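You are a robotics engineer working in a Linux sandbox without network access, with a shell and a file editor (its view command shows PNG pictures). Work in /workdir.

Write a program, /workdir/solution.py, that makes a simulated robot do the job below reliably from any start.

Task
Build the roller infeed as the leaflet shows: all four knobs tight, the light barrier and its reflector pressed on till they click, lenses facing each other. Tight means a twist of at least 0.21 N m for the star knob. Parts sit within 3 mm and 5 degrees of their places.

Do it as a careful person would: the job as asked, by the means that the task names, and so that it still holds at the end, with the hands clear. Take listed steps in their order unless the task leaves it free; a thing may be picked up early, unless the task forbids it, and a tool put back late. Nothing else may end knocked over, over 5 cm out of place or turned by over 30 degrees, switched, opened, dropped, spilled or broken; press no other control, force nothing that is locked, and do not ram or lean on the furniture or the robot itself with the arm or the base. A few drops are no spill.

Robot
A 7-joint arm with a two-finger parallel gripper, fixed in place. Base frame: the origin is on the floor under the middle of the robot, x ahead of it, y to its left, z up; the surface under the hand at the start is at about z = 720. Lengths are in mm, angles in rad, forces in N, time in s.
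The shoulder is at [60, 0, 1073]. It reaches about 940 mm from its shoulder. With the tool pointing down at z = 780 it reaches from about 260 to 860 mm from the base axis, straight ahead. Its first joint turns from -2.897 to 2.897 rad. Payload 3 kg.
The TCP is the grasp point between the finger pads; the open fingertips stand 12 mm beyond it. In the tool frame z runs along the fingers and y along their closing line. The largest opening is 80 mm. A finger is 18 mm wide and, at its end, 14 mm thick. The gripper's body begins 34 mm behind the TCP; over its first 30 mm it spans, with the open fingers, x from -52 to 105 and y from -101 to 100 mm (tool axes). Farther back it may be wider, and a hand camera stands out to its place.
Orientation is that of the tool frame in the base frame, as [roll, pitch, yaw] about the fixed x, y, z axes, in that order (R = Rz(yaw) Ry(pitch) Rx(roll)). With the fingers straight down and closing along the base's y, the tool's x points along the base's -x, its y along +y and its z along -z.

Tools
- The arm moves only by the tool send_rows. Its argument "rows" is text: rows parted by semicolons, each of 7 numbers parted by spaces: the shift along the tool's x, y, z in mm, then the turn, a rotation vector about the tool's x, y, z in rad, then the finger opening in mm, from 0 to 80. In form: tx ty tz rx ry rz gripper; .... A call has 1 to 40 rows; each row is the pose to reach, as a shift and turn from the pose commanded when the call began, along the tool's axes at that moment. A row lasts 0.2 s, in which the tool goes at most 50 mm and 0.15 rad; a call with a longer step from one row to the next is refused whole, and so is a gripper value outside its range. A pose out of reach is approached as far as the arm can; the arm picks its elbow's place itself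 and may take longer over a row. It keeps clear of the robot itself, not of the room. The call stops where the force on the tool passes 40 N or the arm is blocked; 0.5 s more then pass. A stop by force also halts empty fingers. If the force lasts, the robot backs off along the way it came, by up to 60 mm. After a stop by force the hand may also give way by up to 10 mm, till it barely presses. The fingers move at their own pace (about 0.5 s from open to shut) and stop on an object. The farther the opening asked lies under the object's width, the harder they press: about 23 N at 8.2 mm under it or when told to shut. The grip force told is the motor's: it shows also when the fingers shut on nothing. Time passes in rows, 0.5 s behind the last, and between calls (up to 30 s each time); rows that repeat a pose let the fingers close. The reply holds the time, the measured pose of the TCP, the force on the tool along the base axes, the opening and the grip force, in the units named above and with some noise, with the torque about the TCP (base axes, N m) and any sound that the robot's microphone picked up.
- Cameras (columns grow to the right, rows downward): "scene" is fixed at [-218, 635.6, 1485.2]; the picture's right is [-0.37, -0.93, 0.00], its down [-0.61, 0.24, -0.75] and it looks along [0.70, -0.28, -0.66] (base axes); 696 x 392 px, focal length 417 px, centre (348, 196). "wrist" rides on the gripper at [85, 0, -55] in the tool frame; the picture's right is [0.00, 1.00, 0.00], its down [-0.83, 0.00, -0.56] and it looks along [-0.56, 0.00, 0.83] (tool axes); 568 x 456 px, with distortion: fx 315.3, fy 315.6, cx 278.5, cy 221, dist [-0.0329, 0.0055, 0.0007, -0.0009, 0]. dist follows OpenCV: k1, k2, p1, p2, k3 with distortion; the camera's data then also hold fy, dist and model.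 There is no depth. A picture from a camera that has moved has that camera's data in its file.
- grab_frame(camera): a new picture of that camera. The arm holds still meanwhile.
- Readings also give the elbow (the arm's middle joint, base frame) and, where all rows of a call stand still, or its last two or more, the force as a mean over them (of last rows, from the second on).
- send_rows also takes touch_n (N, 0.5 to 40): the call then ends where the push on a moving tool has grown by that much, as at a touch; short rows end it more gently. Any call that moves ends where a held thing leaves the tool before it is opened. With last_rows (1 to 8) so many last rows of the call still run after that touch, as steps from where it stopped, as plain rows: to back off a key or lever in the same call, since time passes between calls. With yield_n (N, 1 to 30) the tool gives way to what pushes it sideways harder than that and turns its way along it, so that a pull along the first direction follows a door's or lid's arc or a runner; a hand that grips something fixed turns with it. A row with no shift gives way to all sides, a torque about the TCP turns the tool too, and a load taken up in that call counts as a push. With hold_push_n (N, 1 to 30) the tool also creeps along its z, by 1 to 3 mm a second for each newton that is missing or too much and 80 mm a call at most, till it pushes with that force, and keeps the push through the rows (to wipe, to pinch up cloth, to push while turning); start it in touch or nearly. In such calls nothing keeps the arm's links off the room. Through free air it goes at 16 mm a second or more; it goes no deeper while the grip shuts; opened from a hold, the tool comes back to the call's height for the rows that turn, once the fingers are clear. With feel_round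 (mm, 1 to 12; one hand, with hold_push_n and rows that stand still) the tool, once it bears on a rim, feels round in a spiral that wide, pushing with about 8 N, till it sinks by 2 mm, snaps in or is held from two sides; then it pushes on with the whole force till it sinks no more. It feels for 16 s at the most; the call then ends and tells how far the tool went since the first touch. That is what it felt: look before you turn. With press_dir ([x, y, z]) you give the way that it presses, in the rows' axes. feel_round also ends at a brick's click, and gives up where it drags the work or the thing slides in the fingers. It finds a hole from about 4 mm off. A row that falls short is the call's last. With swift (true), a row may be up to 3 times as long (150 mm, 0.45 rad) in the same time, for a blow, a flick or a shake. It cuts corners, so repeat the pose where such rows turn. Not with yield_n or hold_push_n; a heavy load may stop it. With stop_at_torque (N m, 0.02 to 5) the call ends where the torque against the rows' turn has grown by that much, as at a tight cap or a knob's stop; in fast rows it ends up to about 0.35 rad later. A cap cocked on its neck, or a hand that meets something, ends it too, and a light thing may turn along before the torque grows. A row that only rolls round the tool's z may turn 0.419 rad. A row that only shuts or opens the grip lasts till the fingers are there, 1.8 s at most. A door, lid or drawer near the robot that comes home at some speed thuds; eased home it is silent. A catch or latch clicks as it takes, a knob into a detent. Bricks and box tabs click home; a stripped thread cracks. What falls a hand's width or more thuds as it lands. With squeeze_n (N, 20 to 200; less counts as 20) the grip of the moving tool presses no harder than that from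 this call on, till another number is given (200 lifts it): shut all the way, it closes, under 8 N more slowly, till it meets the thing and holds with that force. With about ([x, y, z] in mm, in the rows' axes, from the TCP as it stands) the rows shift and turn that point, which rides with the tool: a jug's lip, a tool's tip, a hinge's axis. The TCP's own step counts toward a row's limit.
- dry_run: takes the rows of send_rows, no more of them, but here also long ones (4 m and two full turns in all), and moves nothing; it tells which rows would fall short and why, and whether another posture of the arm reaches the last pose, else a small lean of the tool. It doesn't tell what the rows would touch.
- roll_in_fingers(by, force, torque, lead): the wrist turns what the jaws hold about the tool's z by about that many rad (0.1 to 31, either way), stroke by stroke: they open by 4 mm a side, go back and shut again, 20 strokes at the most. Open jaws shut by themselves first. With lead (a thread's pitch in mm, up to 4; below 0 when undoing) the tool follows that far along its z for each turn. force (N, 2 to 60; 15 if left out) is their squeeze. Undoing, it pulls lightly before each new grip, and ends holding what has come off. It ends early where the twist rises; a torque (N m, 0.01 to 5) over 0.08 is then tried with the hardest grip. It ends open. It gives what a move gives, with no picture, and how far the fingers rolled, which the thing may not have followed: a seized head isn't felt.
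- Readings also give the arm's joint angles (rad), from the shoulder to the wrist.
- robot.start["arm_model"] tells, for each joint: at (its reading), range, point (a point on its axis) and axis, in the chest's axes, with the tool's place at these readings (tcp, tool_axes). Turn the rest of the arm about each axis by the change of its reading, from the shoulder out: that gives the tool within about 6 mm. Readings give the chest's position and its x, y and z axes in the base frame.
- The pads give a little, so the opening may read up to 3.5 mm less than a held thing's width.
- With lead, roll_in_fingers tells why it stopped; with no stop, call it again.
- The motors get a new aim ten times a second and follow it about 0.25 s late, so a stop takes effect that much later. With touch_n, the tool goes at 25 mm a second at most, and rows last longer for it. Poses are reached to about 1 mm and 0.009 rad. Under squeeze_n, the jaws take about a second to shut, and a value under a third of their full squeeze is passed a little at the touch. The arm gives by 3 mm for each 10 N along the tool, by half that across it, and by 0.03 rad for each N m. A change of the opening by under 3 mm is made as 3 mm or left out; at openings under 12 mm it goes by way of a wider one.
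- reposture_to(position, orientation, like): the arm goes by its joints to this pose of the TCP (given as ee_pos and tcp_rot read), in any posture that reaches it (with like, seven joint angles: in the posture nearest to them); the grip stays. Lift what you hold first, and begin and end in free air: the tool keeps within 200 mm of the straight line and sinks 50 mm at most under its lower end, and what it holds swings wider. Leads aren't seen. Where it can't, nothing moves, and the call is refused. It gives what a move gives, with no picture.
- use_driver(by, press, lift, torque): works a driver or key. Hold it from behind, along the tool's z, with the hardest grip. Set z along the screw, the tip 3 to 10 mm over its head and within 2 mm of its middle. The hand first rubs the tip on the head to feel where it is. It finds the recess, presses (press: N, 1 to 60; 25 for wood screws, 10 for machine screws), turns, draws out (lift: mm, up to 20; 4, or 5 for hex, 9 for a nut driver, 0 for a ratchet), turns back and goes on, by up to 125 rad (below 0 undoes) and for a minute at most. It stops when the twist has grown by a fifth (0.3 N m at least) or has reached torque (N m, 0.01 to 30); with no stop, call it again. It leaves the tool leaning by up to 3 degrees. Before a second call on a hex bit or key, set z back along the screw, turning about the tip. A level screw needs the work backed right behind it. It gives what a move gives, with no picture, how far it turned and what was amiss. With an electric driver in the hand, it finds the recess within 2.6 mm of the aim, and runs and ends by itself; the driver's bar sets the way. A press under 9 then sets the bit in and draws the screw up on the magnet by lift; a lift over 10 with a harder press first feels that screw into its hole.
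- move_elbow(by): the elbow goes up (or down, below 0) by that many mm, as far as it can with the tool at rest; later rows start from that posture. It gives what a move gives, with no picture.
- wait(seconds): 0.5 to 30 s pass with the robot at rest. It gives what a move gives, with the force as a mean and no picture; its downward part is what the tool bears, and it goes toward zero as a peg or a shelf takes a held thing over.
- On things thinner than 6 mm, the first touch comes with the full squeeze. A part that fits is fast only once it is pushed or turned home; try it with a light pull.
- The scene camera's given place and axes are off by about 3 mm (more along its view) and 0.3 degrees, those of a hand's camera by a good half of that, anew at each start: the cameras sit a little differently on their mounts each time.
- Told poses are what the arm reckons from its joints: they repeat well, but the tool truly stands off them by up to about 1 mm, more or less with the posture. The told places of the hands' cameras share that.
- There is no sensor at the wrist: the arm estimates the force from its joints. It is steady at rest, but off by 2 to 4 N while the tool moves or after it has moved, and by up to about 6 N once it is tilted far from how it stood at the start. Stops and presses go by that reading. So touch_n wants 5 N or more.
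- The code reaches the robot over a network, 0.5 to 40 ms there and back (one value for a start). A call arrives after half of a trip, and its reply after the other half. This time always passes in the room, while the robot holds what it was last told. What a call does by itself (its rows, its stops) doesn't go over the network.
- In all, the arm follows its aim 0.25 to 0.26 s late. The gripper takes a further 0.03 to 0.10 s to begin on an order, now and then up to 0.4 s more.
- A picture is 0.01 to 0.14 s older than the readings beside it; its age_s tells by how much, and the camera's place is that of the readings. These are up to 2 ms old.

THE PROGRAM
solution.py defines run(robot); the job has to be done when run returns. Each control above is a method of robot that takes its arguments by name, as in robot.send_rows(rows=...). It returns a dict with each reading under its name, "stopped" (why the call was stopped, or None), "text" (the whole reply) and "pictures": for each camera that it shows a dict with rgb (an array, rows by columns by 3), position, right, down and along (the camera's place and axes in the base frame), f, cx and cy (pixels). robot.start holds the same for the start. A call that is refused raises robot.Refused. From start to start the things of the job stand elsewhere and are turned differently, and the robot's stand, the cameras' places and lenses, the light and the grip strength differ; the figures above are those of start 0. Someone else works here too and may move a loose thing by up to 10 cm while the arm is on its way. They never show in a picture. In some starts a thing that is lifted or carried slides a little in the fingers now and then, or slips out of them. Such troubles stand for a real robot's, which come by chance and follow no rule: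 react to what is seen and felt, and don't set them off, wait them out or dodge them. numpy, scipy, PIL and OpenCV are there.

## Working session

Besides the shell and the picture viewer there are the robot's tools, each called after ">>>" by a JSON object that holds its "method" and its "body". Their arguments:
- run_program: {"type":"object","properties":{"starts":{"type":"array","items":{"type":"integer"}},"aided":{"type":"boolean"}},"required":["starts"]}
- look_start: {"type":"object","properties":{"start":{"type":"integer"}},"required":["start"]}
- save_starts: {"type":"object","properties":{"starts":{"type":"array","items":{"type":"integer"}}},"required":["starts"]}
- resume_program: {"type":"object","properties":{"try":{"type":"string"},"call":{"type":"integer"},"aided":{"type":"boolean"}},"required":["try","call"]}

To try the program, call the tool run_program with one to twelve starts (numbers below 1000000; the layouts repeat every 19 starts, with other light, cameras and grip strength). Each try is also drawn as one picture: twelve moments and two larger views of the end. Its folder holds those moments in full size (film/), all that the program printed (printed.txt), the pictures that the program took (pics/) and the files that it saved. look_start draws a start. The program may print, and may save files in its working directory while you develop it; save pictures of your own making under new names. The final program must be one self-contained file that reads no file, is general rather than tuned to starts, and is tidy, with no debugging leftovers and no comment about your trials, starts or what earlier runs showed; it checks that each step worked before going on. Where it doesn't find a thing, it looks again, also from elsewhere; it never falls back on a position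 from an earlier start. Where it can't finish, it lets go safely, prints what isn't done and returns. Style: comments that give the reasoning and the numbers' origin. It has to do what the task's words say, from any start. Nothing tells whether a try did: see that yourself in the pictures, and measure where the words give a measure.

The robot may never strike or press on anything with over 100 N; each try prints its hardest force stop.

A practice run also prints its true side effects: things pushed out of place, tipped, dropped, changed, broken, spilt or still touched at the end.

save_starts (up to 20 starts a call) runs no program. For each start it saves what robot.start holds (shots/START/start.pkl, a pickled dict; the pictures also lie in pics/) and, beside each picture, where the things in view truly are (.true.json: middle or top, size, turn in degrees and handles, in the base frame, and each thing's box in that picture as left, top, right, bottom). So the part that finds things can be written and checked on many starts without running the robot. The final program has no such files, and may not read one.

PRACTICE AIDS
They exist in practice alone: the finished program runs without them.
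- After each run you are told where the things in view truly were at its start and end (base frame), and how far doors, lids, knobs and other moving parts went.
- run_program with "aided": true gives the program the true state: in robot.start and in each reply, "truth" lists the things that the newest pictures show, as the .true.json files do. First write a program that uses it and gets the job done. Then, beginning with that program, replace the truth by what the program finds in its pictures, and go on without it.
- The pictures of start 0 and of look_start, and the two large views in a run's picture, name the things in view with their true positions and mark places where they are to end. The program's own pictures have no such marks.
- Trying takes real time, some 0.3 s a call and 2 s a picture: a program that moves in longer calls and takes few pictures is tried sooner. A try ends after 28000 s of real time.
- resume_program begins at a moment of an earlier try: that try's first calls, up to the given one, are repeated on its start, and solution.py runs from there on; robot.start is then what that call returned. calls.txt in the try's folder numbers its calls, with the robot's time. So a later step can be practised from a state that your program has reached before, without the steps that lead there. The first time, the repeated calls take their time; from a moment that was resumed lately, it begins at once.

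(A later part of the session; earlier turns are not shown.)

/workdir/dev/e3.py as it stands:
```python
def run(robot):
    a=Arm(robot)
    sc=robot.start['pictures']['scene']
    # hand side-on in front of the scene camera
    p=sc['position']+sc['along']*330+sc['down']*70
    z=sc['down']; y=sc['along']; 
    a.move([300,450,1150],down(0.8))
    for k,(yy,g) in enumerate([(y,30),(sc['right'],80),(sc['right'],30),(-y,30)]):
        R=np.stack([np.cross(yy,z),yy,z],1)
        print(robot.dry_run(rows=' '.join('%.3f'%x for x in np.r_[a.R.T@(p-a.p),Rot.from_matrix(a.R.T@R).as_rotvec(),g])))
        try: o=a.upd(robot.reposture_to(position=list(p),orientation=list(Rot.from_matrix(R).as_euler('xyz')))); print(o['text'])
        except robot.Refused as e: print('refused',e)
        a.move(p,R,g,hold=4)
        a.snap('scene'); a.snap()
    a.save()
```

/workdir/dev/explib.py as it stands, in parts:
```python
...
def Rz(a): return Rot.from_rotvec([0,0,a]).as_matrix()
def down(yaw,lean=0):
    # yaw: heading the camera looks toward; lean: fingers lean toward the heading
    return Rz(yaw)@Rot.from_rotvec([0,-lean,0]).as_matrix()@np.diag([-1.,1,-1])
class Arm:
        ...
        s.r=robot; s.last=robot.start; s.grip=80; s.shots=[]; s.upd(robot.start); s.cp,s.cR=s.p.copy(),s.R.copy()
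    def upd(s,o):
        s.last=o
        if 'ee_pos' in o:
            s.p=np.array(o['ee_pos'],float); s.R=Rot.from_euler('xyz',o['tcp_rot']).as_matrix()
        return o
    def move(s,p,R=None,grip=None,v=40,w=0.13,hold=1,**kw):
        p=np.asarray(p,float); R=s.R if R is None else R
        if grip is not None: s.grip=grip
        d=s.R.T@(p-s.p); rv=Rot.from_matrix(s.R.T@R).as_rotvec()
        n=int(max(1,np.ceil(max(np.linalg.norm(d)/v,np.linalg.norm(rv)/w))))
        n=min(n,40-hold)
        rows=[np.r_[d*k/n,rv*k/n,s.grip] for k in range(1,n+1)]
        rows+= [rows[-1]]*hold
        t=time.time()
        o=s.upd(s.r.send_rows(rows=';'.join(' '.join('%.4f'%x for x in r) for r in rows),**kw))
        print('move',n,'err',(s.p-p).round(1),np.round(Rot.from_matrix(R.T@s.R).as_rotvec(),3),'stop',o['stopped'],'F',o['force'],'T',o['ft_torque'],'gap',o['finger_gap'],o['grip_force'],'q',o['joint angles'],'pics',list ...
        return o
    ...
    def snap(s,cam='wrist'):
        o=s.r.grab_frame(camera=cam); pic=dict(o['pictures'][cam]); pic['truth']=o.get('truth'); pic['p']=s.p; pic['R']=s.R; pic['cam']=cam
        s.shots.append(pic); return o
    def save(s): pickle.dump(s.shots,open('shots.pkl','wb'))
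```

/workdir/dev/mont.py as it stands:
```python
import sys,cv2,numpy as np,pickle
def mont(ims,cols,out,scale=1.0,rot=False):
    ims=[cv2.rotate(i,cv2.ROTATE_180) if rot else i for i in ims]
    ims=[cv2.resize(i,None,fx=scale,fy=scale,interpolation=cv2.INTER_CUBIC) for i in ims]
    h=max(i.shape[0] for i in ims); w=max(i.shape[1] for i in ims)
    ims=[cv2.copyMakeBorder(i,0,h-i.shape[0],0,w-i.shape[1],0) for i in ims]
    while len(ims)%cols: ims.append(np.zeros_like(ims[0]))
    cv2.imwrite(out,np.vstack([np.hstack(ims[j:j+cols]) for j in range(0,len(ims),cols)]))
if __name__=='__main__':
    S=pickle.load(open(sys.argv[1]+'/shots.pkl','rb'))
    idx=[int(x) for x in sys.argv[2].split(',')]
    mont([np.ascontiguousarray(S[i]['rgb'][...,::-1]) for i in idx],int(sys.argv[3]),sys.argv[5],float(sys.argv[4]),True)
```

View /workdir/v/a.png

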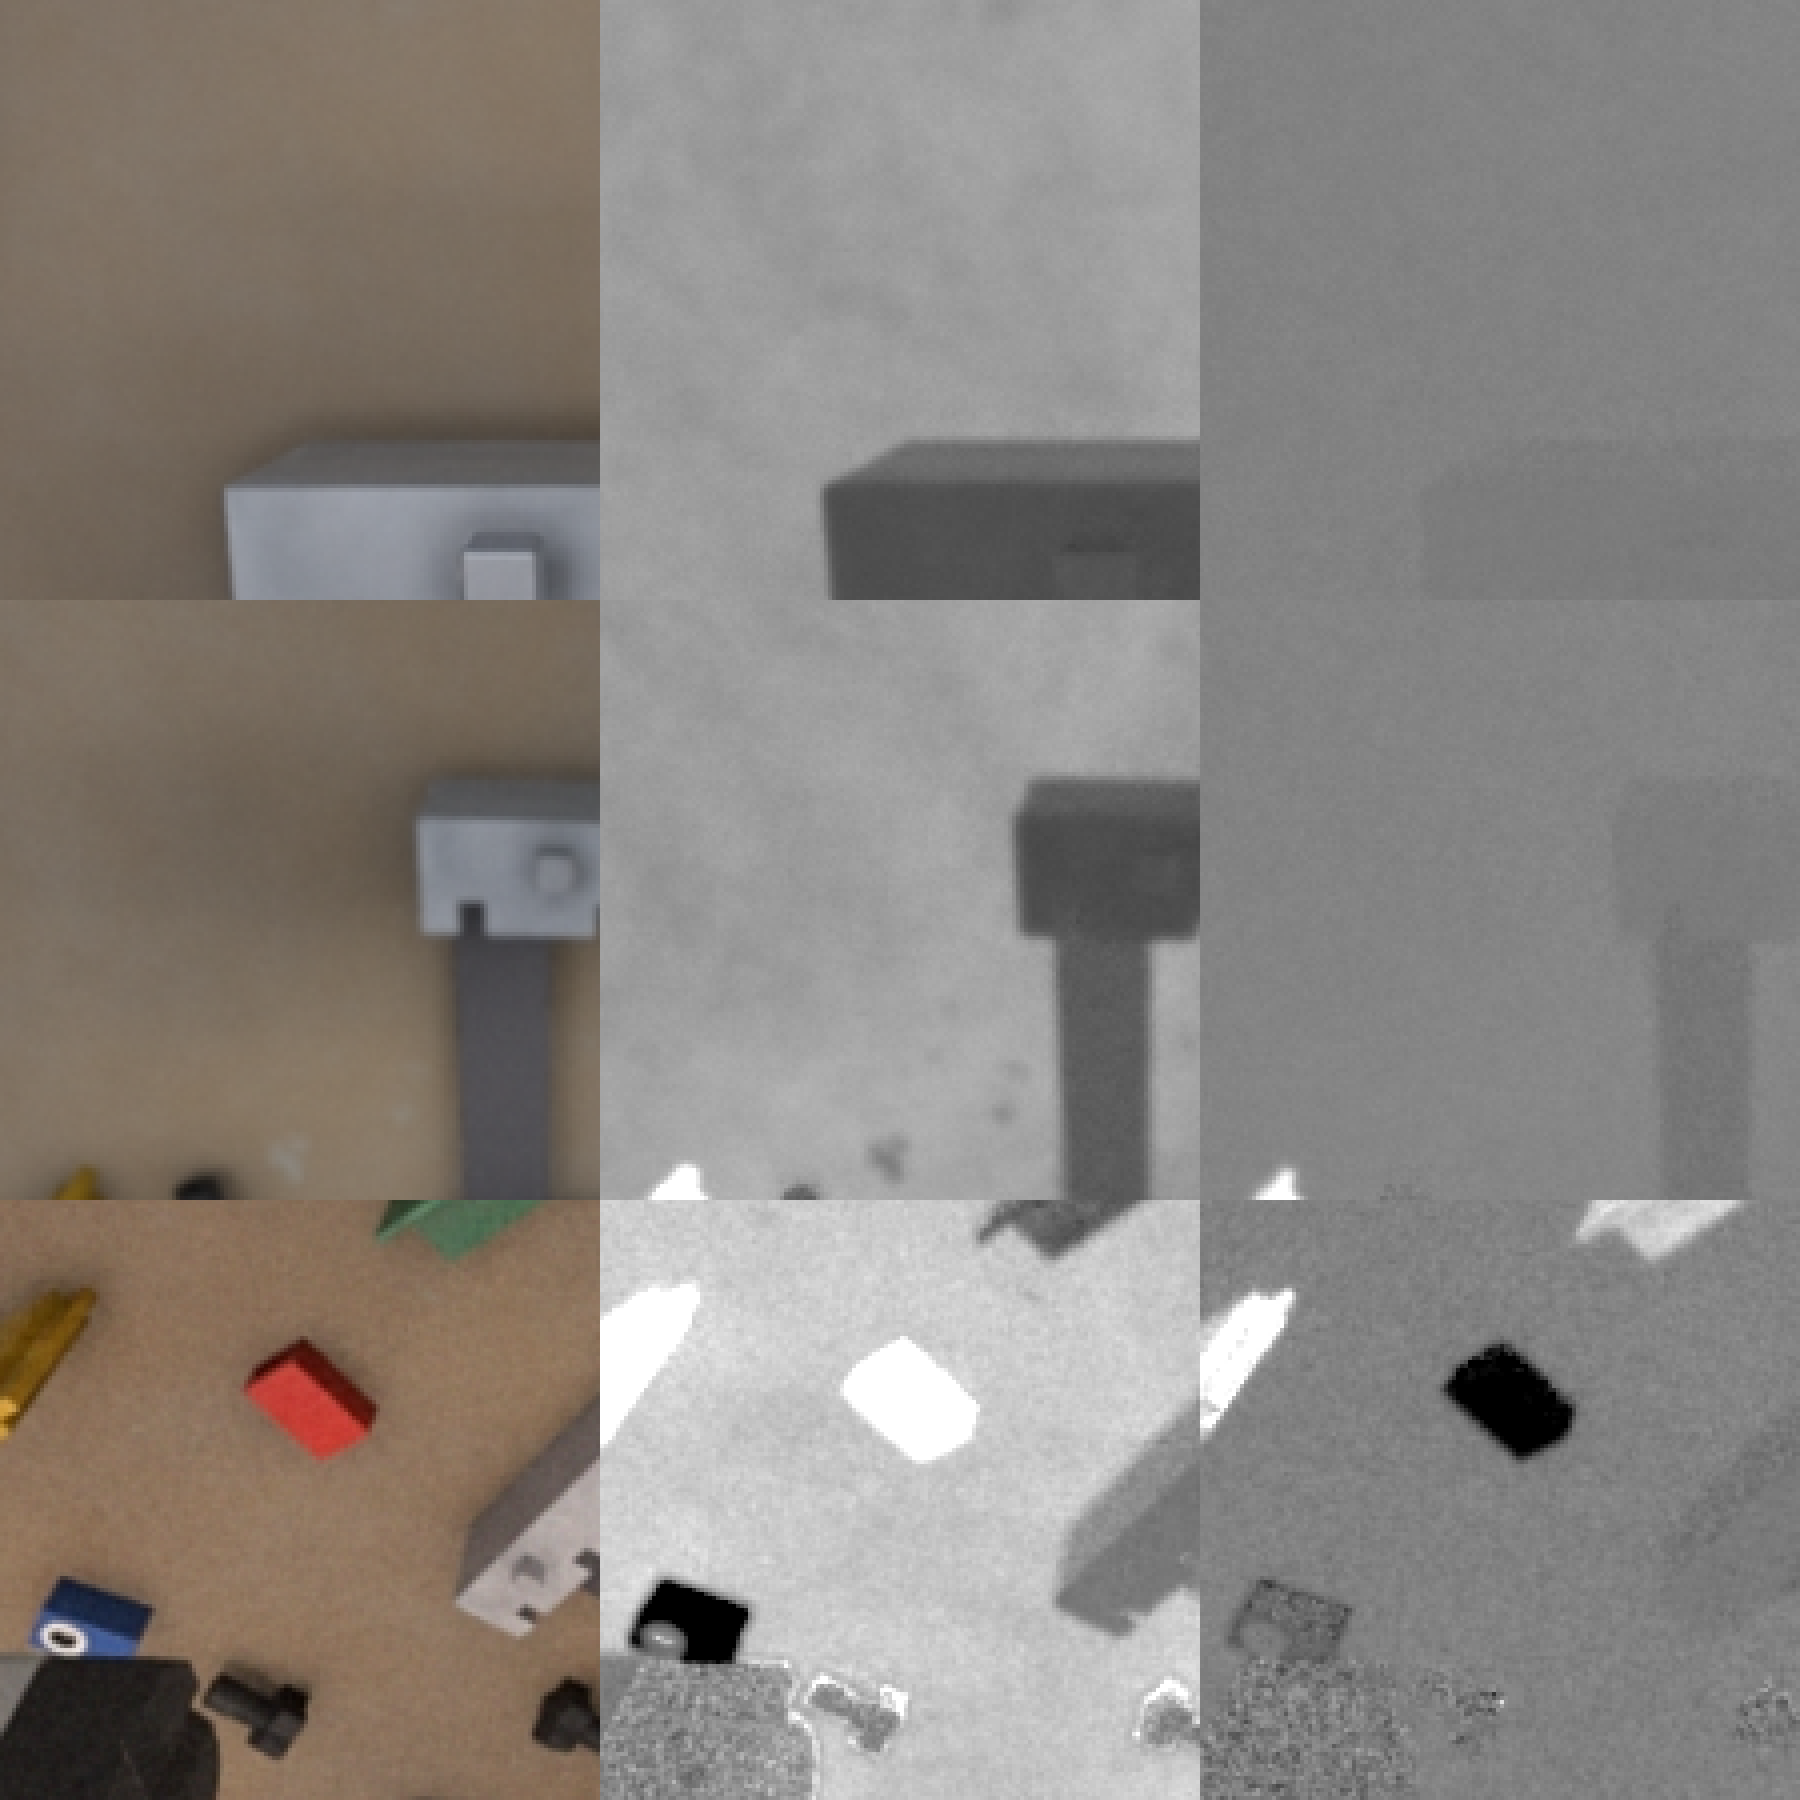

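```bash
mkdir -p /workdir/src; cd /workdir; cat > src/10_head.py <<'EOF'
import itertools

import cv2
import numpy as np
from scipy.spatial.transform import Rotation

# ---------------------------------------------------------------------------
# Poses: 4 x 4 matrices, lengths in mm.
# ---------------------------------------------------------------------------

X, Y, Z = np.eye(3)
TABLE = 720.0  # height of the bench top, from the task


def unit(v):
    v = np.asarray(v, float)
    return v / np.maximum(np.linalg.norm(v, axis=-1, keepdims=True), 1e-9)


def pose(place=(0, 0, 0), axes=np.eye(3)):
    T = np.eye(4)
    T[:3, :3], T[:3, 3] = axes, place
    return T


def shift(x=0.0, y=0.0, z=0.0):
    return pose((x, y, z))


def turn(vector):
    return pose(axes=Rotation.from_rotvec(np.asarray(vector, float)).as_matrix())


def turn_of(T):
    return Rotation.from_matrix(T[:3, :3]).as_rotvec()


def inverse(T):
    return pose(-T[:3, :3].T @ T[:3, 3], T[:3, :3].T)


def apply(T, points):
    return np.asarray(points, float) @ T[:3, :3].T + T[:3, 3]


def nudge(six):
    """The small move given by a shift and a rotation vector."""
    return shift(*six[:3]) @ turn(six[3:])


def six_of(T):
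    return np.r_[T[:3, 3], turn_of(T)]


def turned_about(T, point, vector):
    """T after a turn about a point, both given in the base frame."""
    return shift(*point) @ turn(vector) @ shift(*-np.asarray(point)) @ T


def bearing(v):
    return float(np.arctan2(v[1], v[0]))


def wrap(angle):
    return (angle + np.pi) % (2 * np.pi) - np.pi


def angle_between(a, b):
    return float(np.arccos(np.clip(unit(a) @ unit(b), -1, 1)))


def cross2(a, b):
    return a[..., 0] * b[..., 1] - a[..., 1] * b[..., 0]


EOF
cat > src/20_shapes.py <<'EOF'
# ---------------------------------------------------------------------------
# Shapes. Every part is a few prisms, which give its edges, outline and bulk.
# ---------------------------------------------------------------------------

ALONG = {"z": np.eye(4),                         # outline in (x, y)
         "x": pose(axes=np.c_[Y, Z, X]),         # outline in (y, z)
         "y": pose(axes=np.c_[Z, X, Y])}         # outline in (z, x)


class Prism:
    """An outline drawn out from lo to hi along one of the part's axes.

    `edges` names those worth fitting: the "lo" rim, the "hi" rim and the "side" edges.
    A prism that isn't `solid` (a hole's rim, a printed ring) hides nothing.
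    """

    def __init__(self, outline, lo, hi, along="z", edges="lo hi side", solid=True):
        xy = np.asarray(outline, float)
        if cross2(xy, np.roll(xy, -1, 0)).sum() < 0:
            xy = xy[::-1]
        self.xy, self.run = xy, np.roll(xy, -1, 0) - xy
        self.lo, self.hi, self.solid, self.T = lo, hi, solid, ALONG[along]
        count, axes = len(xy), self.T[:3, :3]
        self.low, self.high = (np.c_[xy, np.full(count, h)] @ axes.T for h in (lo, hi))
        side = unit(np.c_[self.run[:, 1], -self.run[:, 0], np.zeros(count)]) @ axes.T
        up, before = np.tile(axes[:, 2], (count, 1)), np.roll(side, 1, 0)
        # Facets that meet at under 45 degrees stand for a curve: they show only as its outline.
        sharp = (side * before).sum(1) < 0.7
        always = np.ones(count, bool)
        kinds = {"lo": (self.low, np.roll(self.low, -1, 0), side, -up, always),
                 "hi": (self.high, np.roll(self.high, -1, 0), side, up, always),
                 "side": (self.low, self.high, side, before, sharp)}
        self.edges = [kinds[name] for name in edges.split()]

    def covers(self, xy):
        """Whether points lie within the outline (by counting crossings)."""
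        rise = xy[:, None, 1] - self.xy[:, 1]
        share = rise / np.where(self.run[:, 1] == 0, 1e-12, self.run[:, 1])
        spans = (rise < 0) != (rise < self.run[:, 1])
        return (spans & (xy[:, None, 0] < self.xy[:, 0] + share * self.run[:, 0])).sum(1) % 2 == 1

    def hides(self, points, eye):
        """Whether the prism stands between the points and the eye."""
        p, d = points @ self.T[:3, :3], (eye - points) @ self.T[:3, :3]
        to = self.xy - p[:, None, :2]
        slant = cross2(d[:, None, :2], self.run) + 1e-12
        t, share = cross2(to, self.run) / slant, cross2(to, d[:, None, :2]) / slant
        height = p[:, None, 2] + t * d[:, None, 2]
        hit = ((t > 0) & (t < 1) & (share >= 0) & (share <= 1)
               & (height > self.lo) & (height < self.hi)).any(1)
        for cap in (self.lo, self.hi):
            t = (cap - p[:, 2]) / (d[:, 2] + 1e-12)
            hit |= (t > 0) & (t < 1) & self.covers(p[:, :2] + t[:, None] * d[:, :2])
        return hit

    def distance(self, points):
        """Distance from the prism's surface, below zero inside."""
        p = points @ self.T[:3, :3]
        to = p[:, None, :2] - self.xy
        share = np.clip((to * self.run).sum(2) / (self.run ** 2).sum(1), 0, 1)
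        across = np.linalg.norm(to - share[..., None] * self.run, axis=2).min(1)
        across = np.where(self.covers(p[:, :2]), -across, across)
        along = np.maximum(self.lo - p[:, 2], p[:, 2] - self.hi)
        outside = np.hypot(np.maximum(across, 0), np.maximum(along, 0))
        return outside + np.minimum(np.maximum(across, along), 0)

    def faces(self):
        walls = np.stack([self.low, np.roll(self.low, -1, 0), np.roll(self.high, -1, 0), self.high], 1)
        return [self.low, self.high, *walls]


def rectangle(a0, a1, b0, b1):
    return [(a0, b0), (a1, b0), (a1, b1), (a0, b1)]


def circle(radius, a=0.0, b=0.0, facets=36):
    angle = np.arange(facets) * 2 * np.pi / facets
    return np.c_[a + radius * np.cos(angle), b + radius * np.sin(angle)]


def box(x0, x1, y0, y1, z0, z1, **options):
    return Prism(rectangle(x0, x1, y0, y1), z0, z1, **options)


class Shape:
    """A part's prisms and the name of its colour (see View.shade)."""

    def __init__(self, colour, *prisms):
        self.colour, self.prisms = colour, prisms
        self.solids = [p for p in prisms if p.solid]
        self.corners = np.vstack([np.r_[p.low, p.high] for p in self.solids])
        self.middle = (self.corners.min(0) + self.corners.max(0)) / 2
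        self.radius = np.linalg.norm(self.corners - self.middle, axis=1).max()
        groups = [group for p in prisms for group in p.edges]
        self.edges = [np.concatenate(column) for column in zip(*groups)]

    def hides(self, points, eye):
        hit = np.zeros(len(points), bool)
        ray = unit(eye - points)
        near = np.linalg.norm(np.cross(self.middle - points, ray), axis=1) < self.radius
        for prism in self.solids if near.any() else ():
            hit[near] |= prism.hides(points[near], eye)
        return hit

    def distance(self, points):
        return np.min([p.distance(points) for p in self.solids], axis=0)

    def edge_points(self, eye, step):
        """Points on the edges that the eye sees, with each edge's direction and outward side."""
        a, b, one, other, sharp = self.edges
        sees_one, sees_other = (((eye - a) * n).sum(1) > 0 for n in (one, other))
        keep = (sees_one != sees_other) | (sees_one & sharp)
        a, run, out = a[keep], (b - a)[keep], unit(one + other)[keep]
        # Even spacing along all the edges, end to end.
        length = np.linalg.norm(run, axis=1)
        ends = np.cumsum(length)
        at = np.arange(step / 2, ends[-1], step) if len(ends) else np.zeros(0)
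        k = np.searchsorted(ends, at)
        back = ends[k] - at
        points = a[k] + run[k] * (1 - back / length[k])[:, None]
        # Corners are rounded in the pictures: stay off the ends of straight edges.
        margin = np.where(length[k] > 5, np.minimum(step / 2, length[k] / 4), 0)
        good = (back >= margin) & (length[k] - back >= margin)
        good &= ~self.hides(points + 0.15 * out[k], eye)
        return points[good], unit(run[k])[good], out[k][good]


EOF
cat > src/30_vision.py <<'EOF'
# ---------------------------------------------------------------------------
# Pictures: projection, colours, and fitting a shape's edges.
# ---------------------------------------------------------------------------

class View:
    """One picture, its camera's pose and lens, and the hand's state when it was taken."""

    def __init__(self, picture, camera=None, tool=None, blinds=()):
        self.rgb = np.asarray(picture["rgb"])[..., :3].astype(np.float32)
        self.size = np.array(self.rgb.shape[1::-1])
        self.focal = np.array([picture["f"], picture.get("fy", picture["f"])])
        self.centre = np.array([picture["cx"], picture["cy"]])
        self.dist = np.asarray(picture.get("dist", np.zeros(5)), float)
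        self.camera = told_camera(picture) if camera is None else camera
        self.tool = tool
        self.blinds = list(blinds)  # (shape, pose) of what rides in front of the lens
        red, green, blue = self.rgb.transpose(2, 0, 1)
        # Brightness and two colour differences: linear in the pixels, so blur doesn't move an edge.
        self.tones = np.dstack([(red + green + blue) / 3, red - blue, green - (red + blue) / 2])
        self.shades = {}

    @property
    def eye(self):
        return self.camera[:3, 3]

    def lens(self, local):
        """Pixels of points given in the camera's axes (OpenCV's distortion model)."""
        x, y = np.moveaxis(local[..., :2] / np.maximum(local[..., 2:], 1e-3), -1, 0).clip(-2, 2)
        k1, k2, p1, p2, k3 = self.dist
        r2 = x * x + y * y
        gain = 1 + r2 * (k1 + r2 * (k2 + r2 * k3))
        bent = np.stack([x * gain + 2 * p1 * x * y + p2 * (r2 + 2 * x * x),
                         y * gain + 2 * p2 * x * y + p1 * (r2 + 2 * y * y)], -1)
        return bent * self.focal + self.centre

    def project(self, points):
        return self.lens(apply(inverse(self.camera), points))

    def within(self, pixels, margin=3):
        return ((pixels >= margin) & (pixels <= self.size - 1 - margin)).all(-1)

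    def hidden(self, points, others=()):
        hit = np.zeros(len(points), bool)
        for shape, T in [*self.blinds, *others]:
            back = inverse(T)
            hit |= shape.hides(apply(back, points), apply(back, self.eye))
        return hit

    def outline(self, shape, T):
        """The mask that a shape at that pose would fill."""
        mask = np.zeros(self.rgb.shape[:2], np.uint8)
        for prism in shape.solids:
            for face in prism.faces():
                pixels = np.round(self.project(apply(T, face)) * 8).astype(np.int32)
                cv2.fillPoly(mask, [pixels], 1, shift=3)
        return mask


def told_camera(picture):
    axes = np.c_[picture["right"], picture["down"], picture["along"]]
    return pose(picture["position"], Rotation.from_matrix(axes).as_matrix())


def sample(image, pixels):
    """Bilinear values of an image at an array of pixel positions."""
    grid = np.asarray(pixels, np.float32)
    flat = grid.reshape(-1, 2)
    rows = np.resize(flat, (-(-len(flat) // 512), 512, 2))  # remap limits a row's length
    values = cv2.remap(image, rows[..., 0], rows[..., 1], cv2.INTER_LINEAR,
                       borderMode=cv2.BORDER_REPLICATE)
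    return values.reshape(-1, *image.shape[2:])[:len(flat)].reshape(*grid.shape[:-1], *image.shape[2:])


def edge_matches(view, shape, T, reach, others=(), by_colour=False):
    """Searches across each visible edge of the shape for that edge in the picture.

    Returns the shape's points, the pixels found for them, the edges' normals in the picture,
    and how many points were tried.
    """
    eye = apply(inverse(T), view.eye)
    mm_per_pixel = max(np.linalg.norm(eye - shape.middle), 60) / view.focal[0]
    points, run, out = shape.edge_points(eye, 4 * mm_per_pixel)
    world = apply(T, points)
    pixels = view.project(world)
    keep = view.within(pixels, reach + 3)
    keep[keep] = ~view.hidden(apply(T, points + 0.6 * out)[keep], others)
    points, run, out, pixels = points[keep], run[keep], out[keep], pixels[keep]
    if not len(points):
        return points, pixels, pixels, 0
    along = unit(view.project(apply(T, points + 0.1 * run)) - pixels)
    normal = along[:, ::-1] * [1, -1]
    outward = ((view.project(apply(T, points + 0.1 * out)) - pixels) * normal).sum(1)
    normal *= np.where(outward < 0, -1, 1)[:, None]
    steps = np.arange(-reach - 3, reach + 3.01, 0.5)
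    grid = (pixels[:, None, None] + steps[None, :, None, None] * normal[:, None, None]
            + np.array([-1.0, 0, 1])[None, None, :, None] * along[:, None, None])
    if by_colour:
        # Only the outer outline counts: there the part's colour ends.
        rim = sample(view.outline(shape, T).astype(np.float32), pixels + 2.5 * normal) < 0.3
        total = np.cumsum(sample(view.shade(shape.colour), grid).mean(2), axis=1)
        strength = (2 * total[:, 5:-7] - total[:, :-12] - total[:, 10:-2]) / 5 * rim[:, None]
        least, tried = 0.3, int(rim.sum())
    else:
        profile = sample(view.tones, grid).mean(2)
        strength = np.linalg.norm(profile[:, 8:-4] - profile[:, 4:-8], axis=2)
        least, tried = 6.0, len(points)  # grain leaves about 2 grey levels here
    steps = steps[6:-6]
    peak = np.zeros(strength.shape, bool)
    peak[:, 1:-1] = (strength[:, 1:-1] >= strength[:, :-2]) & (strength[:, 1:-1] > strength[:, 2:])
    best = (strength * peak * np.exp(-0.5 * (steps / reach) ** 2)).argmax(1).clip(1, len(steps) - 2)
    row = np.arange(len(best))
    before, top, after = (strength[row, best + k] for k in (-1, 0, 1))
    offset = steps[best] + 0.25 * (after - before) / np.maximum(2 * top - before - after, 1e-6)
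    good = peak[row, best] & (top > least)
    return points[good], (pixels + offset[:, None] * normal)[good], normal[good], tried


def settle(residuals, start, spread, scale):
    """Robust Gauss-Newton: least pixel residuals, with each unknown held to 0 +- its spread.

    Errors along one edge go together, so a point counts as if it were good to only 1 px.
    Returns the unknowns and their covariance.
    """
    x, spread = np.array(start, float), np.asarray(spread, float)
    probes = np.diag(np.minimum(spread, 1) * 1e-3)
    for _ in range(4):
        r = residuals(x)
        J = np.stack([(residuals(x + h) - r) / h.sum() for h in probes], 1)
        weight = 1 / (1 + (r / scale) ** 2) ** 2
        normal = J.T @ (J * weight[:, None]) + np.diag(spread ** -2)
        x -= np.linalg.solve(normal, J.T @ (weight * r) + x / spread ** 2)
    return x, np.linalg.inv(normal)


def misses(view, T, matches):
    points, pixels, normal, _ = matches
    return ((view.project(apply(T, points)) - pixels) * normal).sum(1)


COARSE = ((16, True), (10, True), (5, True), (3, False), (2, False), (2, False))
FINE = ((6, False), (4, False), (3, False), (2, False), (2, False))


def fit(views, shape, T, spread, pivot=None, rounds=COARSE, others=()):
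    """Fits a shape's pose to pictures, from the guess T.

    `spread` says how far the guess may be off (3 shifts, 3 turns) in the axes of `pivot`, by
    default the base's axes at the part's middle. Returns the pose, the share of the visible
    edge points that then lie on an edge of the picture, and their number.
    """
    pivot = shift(*apply(T, shape.middle)) if pivot is None else pivot
    rest, x = inverse(pivot) @ T, np.zeros(6)

    def placed(x):
        return pivot @ nudge(x) @ rest

    for reach, by_colour in rounds:
        found = [edge_matches(v, shape, placed(x), reach, others, by_colour) for v in views]

        def residuals(x):
            return np.concatenate([misses(v, placed(x), m) for v, m in zip(views, found)])

        x, _ = settle(residuals, x, spread, 0.6 * reach)
    on_edge, tried = int((np.abs(residuals(x)) < 0.9).sum()), sum(m[3] for m in found)
    return placed(x), on_edge / max(tried, 1), on_edge


EOF
cat > dev/lib.py <<'EOF'
import glob,pickle,sys,json,os
sys.path.insert(0,'/workdir/dev')
from mont import mont
exec(compile(''.join(open(f).read() for f in sorted(glob.glob('/workdir/src/*.py'))),'all.py','exec'))
def draw(view,items,scale=2,others=(),matches=True,gamma=0.75,base=None):
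    im=(255*(view.rgb[...,::-1]/255.)**gamma).astype(np.uint8)
    im=cv2.resize(im,None,fx=scale,fy=scale,interpolation=cv2.INTER_CUBIC)
    for shape,T in items:
        eye=apply(inverse(T),view.eye)
        P,run,out=shape.edge_points(eye,3*max(np.linalg.norm(eye-shape.middle),60)/view.focal[0])
        if len(P):
            W=apply(T,P); h=view.hidden(apply(T,P+0.6*out),others)
            for u in view.project(W[~h]):
                if np.abs(u).max()<3000: cv2.circle(im,tuple(int(x) for x in np.round(((u+.5)*scale-.5)*8)),6,(0,255,255),-1,cv2.LINE_AA,3)
    return im
EOF
cat > dev/t1.py <<'EOF'
from lib import *
from scipy.optimize import least_squares
S=pickle.load(open('/workdir/runs/003_start0/shots.pkl','rb'))
def frame(d):
    x0,pitch,w,dep,gx,gw,yi,yo,L=d
    notch=[(x0+k*pitch,w) for k in range(6)]+[(gx,gw)]
    o=[(L,yi),(L,yo),(-L,yo),(-L,yi)]
    for x,ww in notch: o+=[(x-ww/2,yi),(x-ww/2,dep),(x+ww/2,dep),(x+ww/2,yi)]
    o=np.array(o)
    return Shape('metal',Prism(o,33,45,edges='hi'),Prism(o*[1,-1],33,45,edges='hi'))
def fingers(gap):
    g=gap/2
    o=np.array([(g-1,13),(g+16,13),(g+16,-8),(g+28,-25),(g+28,-40),(g+8,-40),(g+8,-22),(g-1,-11)])
    return Shape('black',Prism(o,-11.5,11.5,'x'),Prism(o*[-1,1],-11.5,11.5,'x'))
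d=np.array([-133,47,9.5,67.5,141,7.5,58,90,155.])
T0=shift(574,394,720)@turn(Z*np.radians(-45))
V=[View(S[k],tool=pose(S[k]['p'],S[k]['R']),blinds=[(fingers(80),pose(S[k]['p'],S[k]['R']))]) for k in (0,11,12,13,14,15,16,17,18,19)]
Ts=[]
sh=frame(d)
for v in V:
    T,q,n=fit([v],sh,T0@shift(-2,-2.3,0),[3,3,3,.01,.01,.01],rounds=FINE); Ts.append(T)
    print(six_of(inverse(T0)@T).round(4)*[1,1,1,1000,1000,1000],q,n)
mont([draw(V[k],[(sh,Ts[k])]) for k in (1,7)],1,'/workdir/v/a.png')
# dims
for it in range(3):
    sh=frame(d); M=[edge_matches(v,sh,T,2) for v,T in zip(V,Ts)]
    # derivative of each sample with the dims: nearest edge and share
    def param(P):
        a,b=sh.edges[0],sh.edges[1]; r=b-a
        t=np.clip(((P[:,None]-a)*r).sum(2)/(r*r).sum(1),0,1); k=np.linalg.norm(P[:,None]-a-t[...,None]*r,axis=2).argmin(1)
        return k,t[np.arange(len(P)),k]
    KT=[param(m[0]) for m in M]
    def res(x):
        s=frame(d+x[:9]); a,b=s.edges[:2]; out=[]
        for i,(v,T,m,(k,t)) in enumerate(zip(V,Ts,M,KT)):
            P=a[k]+(b-a)[k]*t[:,None]
            out.append(misses(v,T@nudge(x[9+6*i:15+6*i]),(P,)+m[1:]))
        return np.concatenate(out+[[x[1]*1000]])
    r=least_squares(res,np.zeros(9+6*len(V)),loss='cauchy',f_scale=0.3,x_scale='jac',max_nfev=15)
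    d=d+r.x[:9]; Ts=[T@nudge(r.x[9+6*i:15+6*i]) for i,T in enumerate(Ts)]
    print(d.round(2),np.median(np.abs(r.fun)))
for T in Ts: print((six_of(inverse(T0)@T)*[1,1,1,1000,1000,1000]).round(2))
EOF
cd dev; time python3 t1.py
```

```text
[-1.8579 -2.8852 -0.5886 -0.6     0.2     2.9   ] 1.0 315
[-1.7786 -2.5417  0.1311  1.7     1.3     3.5   ] 1.0 376
[ -2.0023  -3.2016   0.5821 -16.3      0.9      3.    ] 1.0 192
[ -2.0215  -2.9255   0.7146 -14.6      1.4      3.3   ] 1.0 331
[ -1.9445  -2.8968   0.8265 -13.1      1.2      3.8   ] 1.0 214
[ -1.8098  -2.7785   0.4928 -11.2      1.7      3.5   ] 1.0 203
[-2.426  -1.6321  0.5876 10.7     6.9     4.6   ] 0.8277511961722488 173
[-2.1372 -1.5957  0.6728 13.6     7.1     5.7   ] 0.8793103448275862 255
[-1.79   -1.5804  0.4821 12.1     3.3     4.1   ] 0.8578088578088578 368
[-1.2655 -1.3136  0.9828 21.1    -7.3     1.6   ] 0.8344827586206897 242
[-133.05   47.      9.52   67.54  141.01    7.39   58.09   89.74  154.85] 0.10215008981574022
[-133.03   47.      9.51   67.56  141.02    7.39   58.09   89.73  154.83] 0.08425701313953748
[-133.04   47.      9.52   67.57  141.03    7.39   58.11   89.74  154.83] 0.08650710526398778
[-1.83 -2.95 -0.2  -0.    0.36  3.05]
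[-1.75 -2.57  0.44  1.85  1.43  3.55]
[-2.04 -2.31 -0.61  5.37  2.2   3.16]
[-1.99 -1.89 -0.8   8.8   1.81  3.46]
[-1.94 -1.99 -0.47  8.41  0.95  3.59]
[-1.76 -1.92 -0.7   9.59  2.03  3.54]
[-2.15 -1.89  0.99 10.45  3.89  4.38]
[-1.92 -1.7   0.84 13.85  3.47  4.56]
[-1.79 -1.72  0.76 12.98  3.14  4.33]
[-1.42 -1.56  1.39 20.64 -5.43  2.19]
real	0m21.471s
user	0m15.637s
sys	0m0.581s
```

View /workdir/v/a.png

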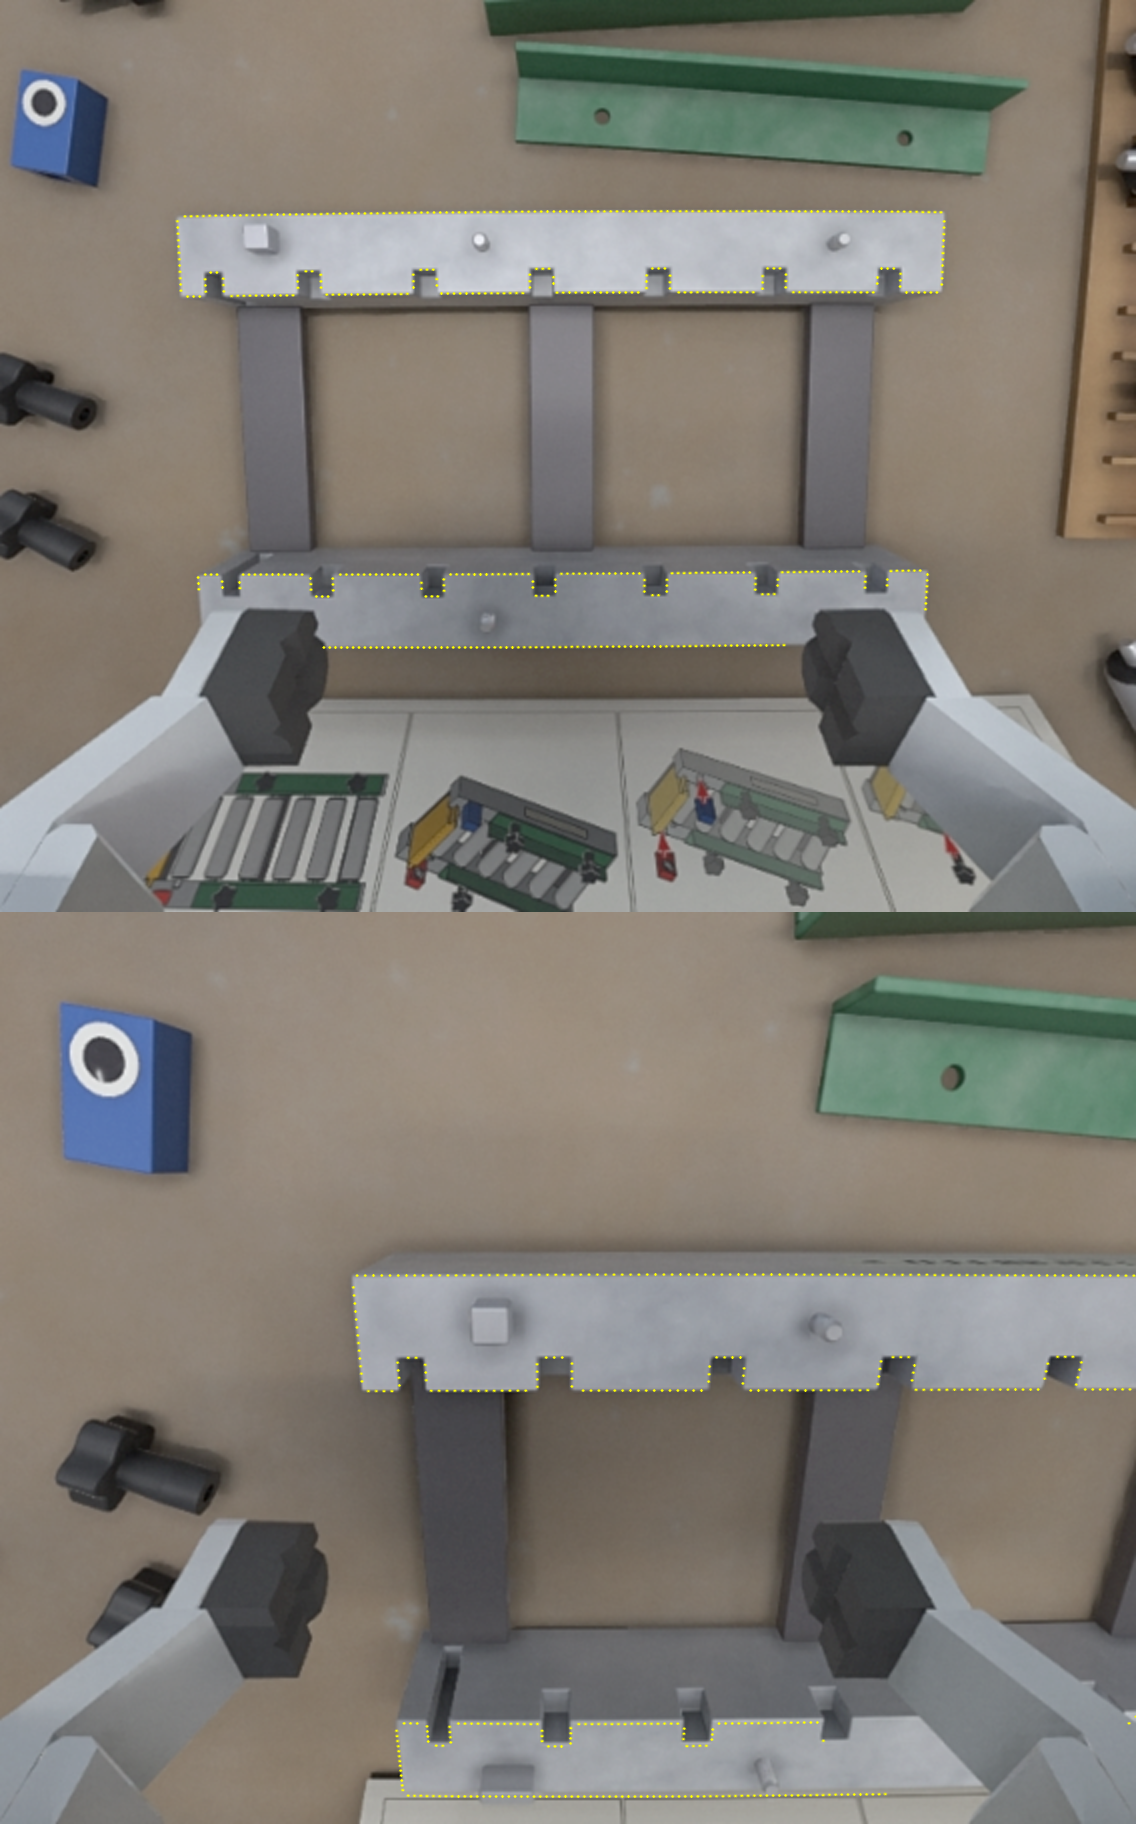

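```bash
cd /workdir/dev; cat > t2.py <<'EOF'
exec(open('t1.py').read().split("Ts=[]")[0])
sh=frame(np.array([-133.04,47,9.52,67.57,141.03,7.39,58.11,89.74,154.83]))
T=T0@nudge(np.array([-1.85,-2.4,0.2,0,0,0.0033]))
ims=[draw(V[k],[(sh,T)],4,gamma=0.8) for k in (7,3)]
cv2.imwrite('/workdir/v/a.png',np.vstack([ims[0][1450:1824,700:2200],ims[0][680:1050,700:2200],ims[1][700:1150,400:1900],ims[1][0:400,400:1900]]))
EOF
python3 t2.py
```

```text
(no output)
```

View /workdir/v/a.png

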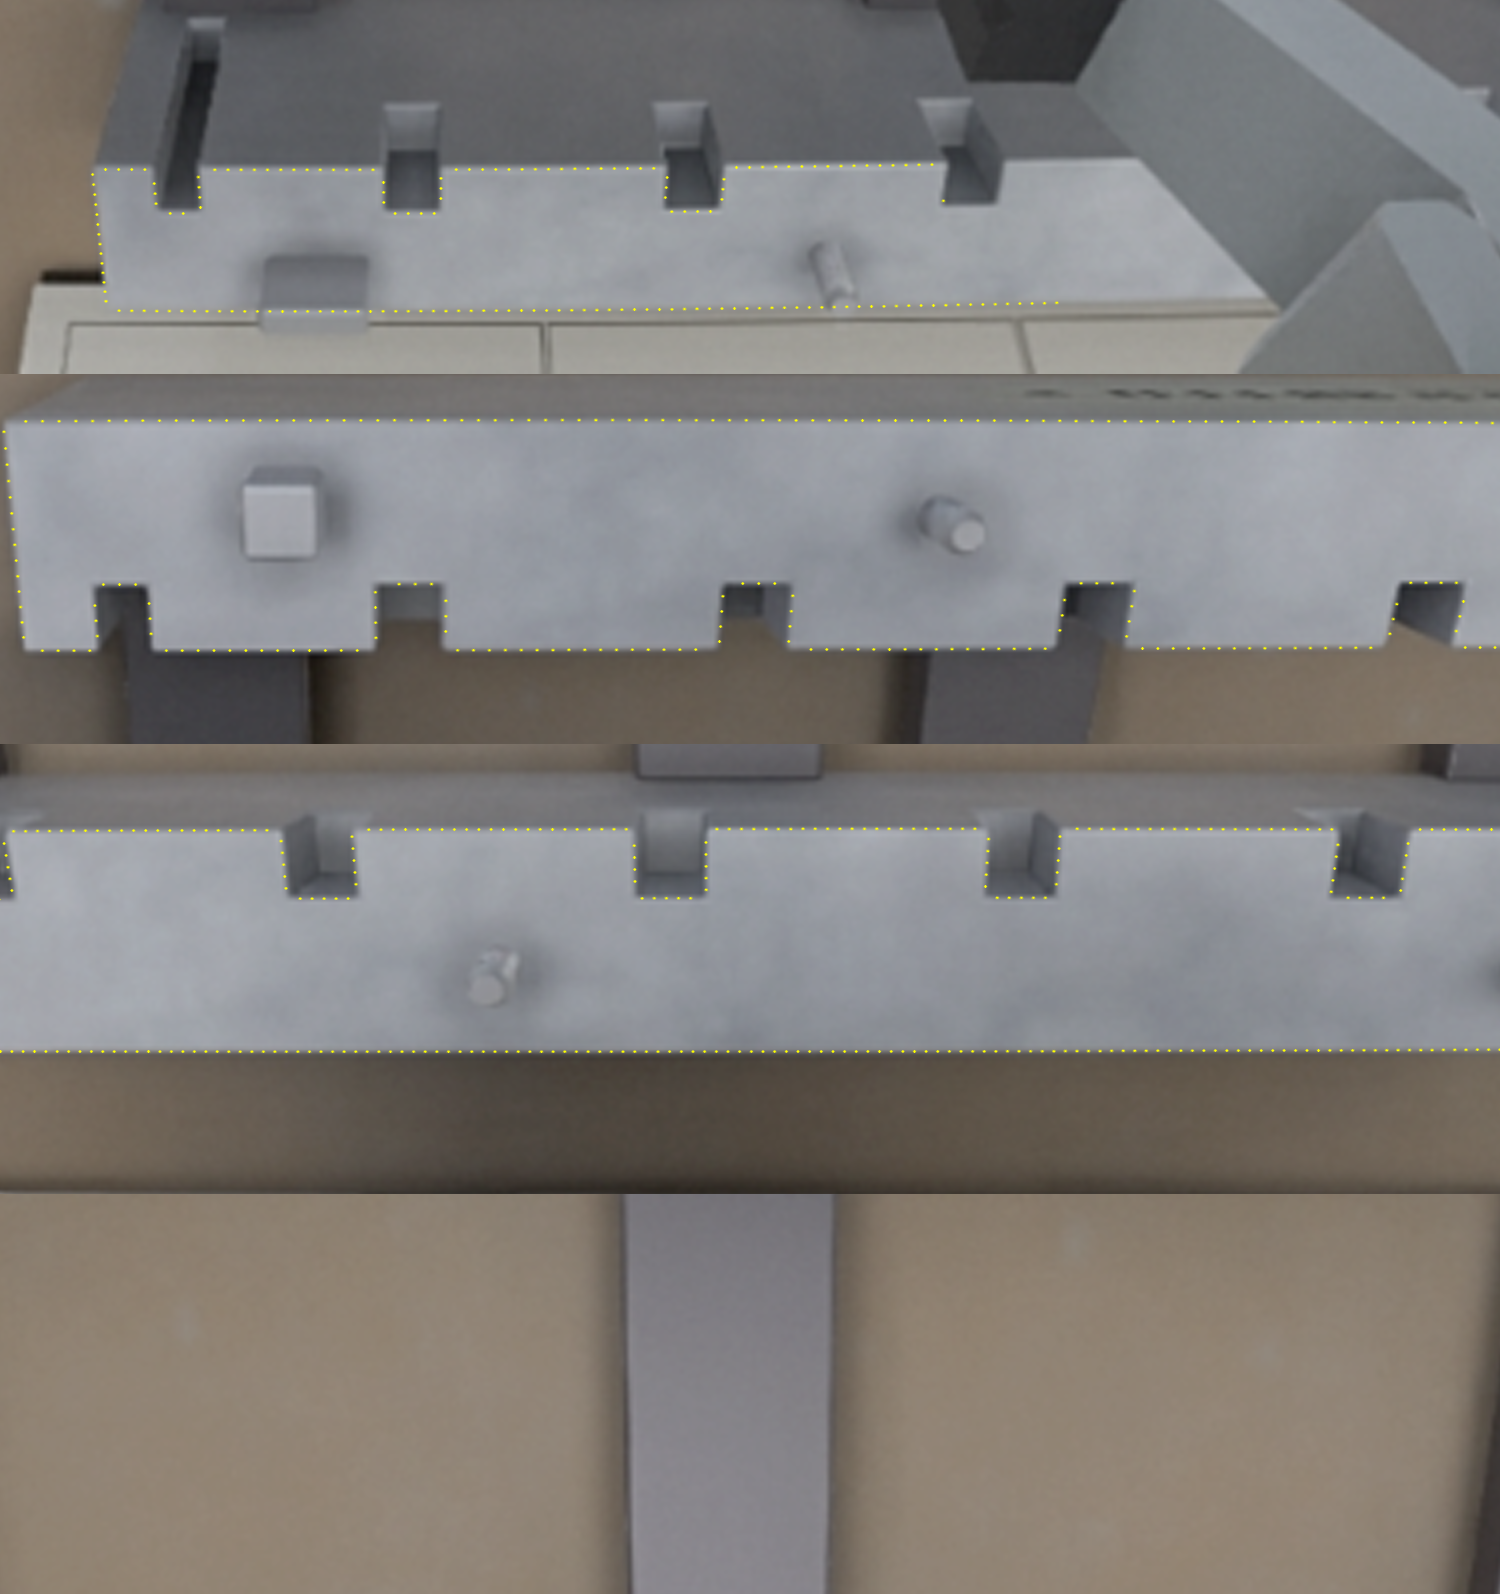

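```bash
cd /workdir; cat > dev/e4.py <<'EOF'
def run(robot):
    a=Arm(robot)
    T=robot.start['truth']
    fr=[t for t in T if t['name']=='roller frame']
    if not fr: T=a.snap('scene')['truth']; a.shots=[]
    fr=[t for t in T if t['name']=='roller frame'][0]
    c=np.array(fr['centre']); c[2]=720; y=np.radians(fr['yaw']); F=Rz(y)
    if F[:,1]@c<0: F=Rz(y+np.pi); y+=np.pi
    W=lambda x,yy,z: c+F@np.array([x,yy,z])
    h=y+np.pi/2
    def v(x,yy,z,dh,lean=0):
        R=down(h+dh,lean); a.move(W(x,yy,z),R); a.snap(); a.shots[-1]['q']=a.last['joint angles']; a.shots[-1]['frame']=fr
    v(0,-20,280,0,-0.3); v(0,0,170,0)
    a.upd(robot.wait(seconds=1)); a.snap();a.shots[-1]['q']=a.last['joint angles']; a.shots[-1]['frame']=fr
    v(-100,0,100,0); v(100,0,100,0); v(60,0,100,-1.57); v(-40,0,100,-1.57);v(0,0,200,-1.57); v(0,-20,180,0,0.4);v(0,0,200,1.57)
    v(-60,0,100,1.57); v(40,0,100,1.57); v(0,0,130,1.57,0.5); v(0,0,130,1.57,-0.5); v(0,-20,130,3.0); v(-80,-20,110,3.0); v(80,-20,110,3.0)
    a.save()
EOF
sed -i "s/^        print('move',n/        s.log('move',n/; s/^    def upd(s,o):/    def log(s,*a): pass\n    def upd(s,o):/" dev/explib.py
cat dev/explib.py dev/e4.py > solution.py
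```

```text
(no output)
```

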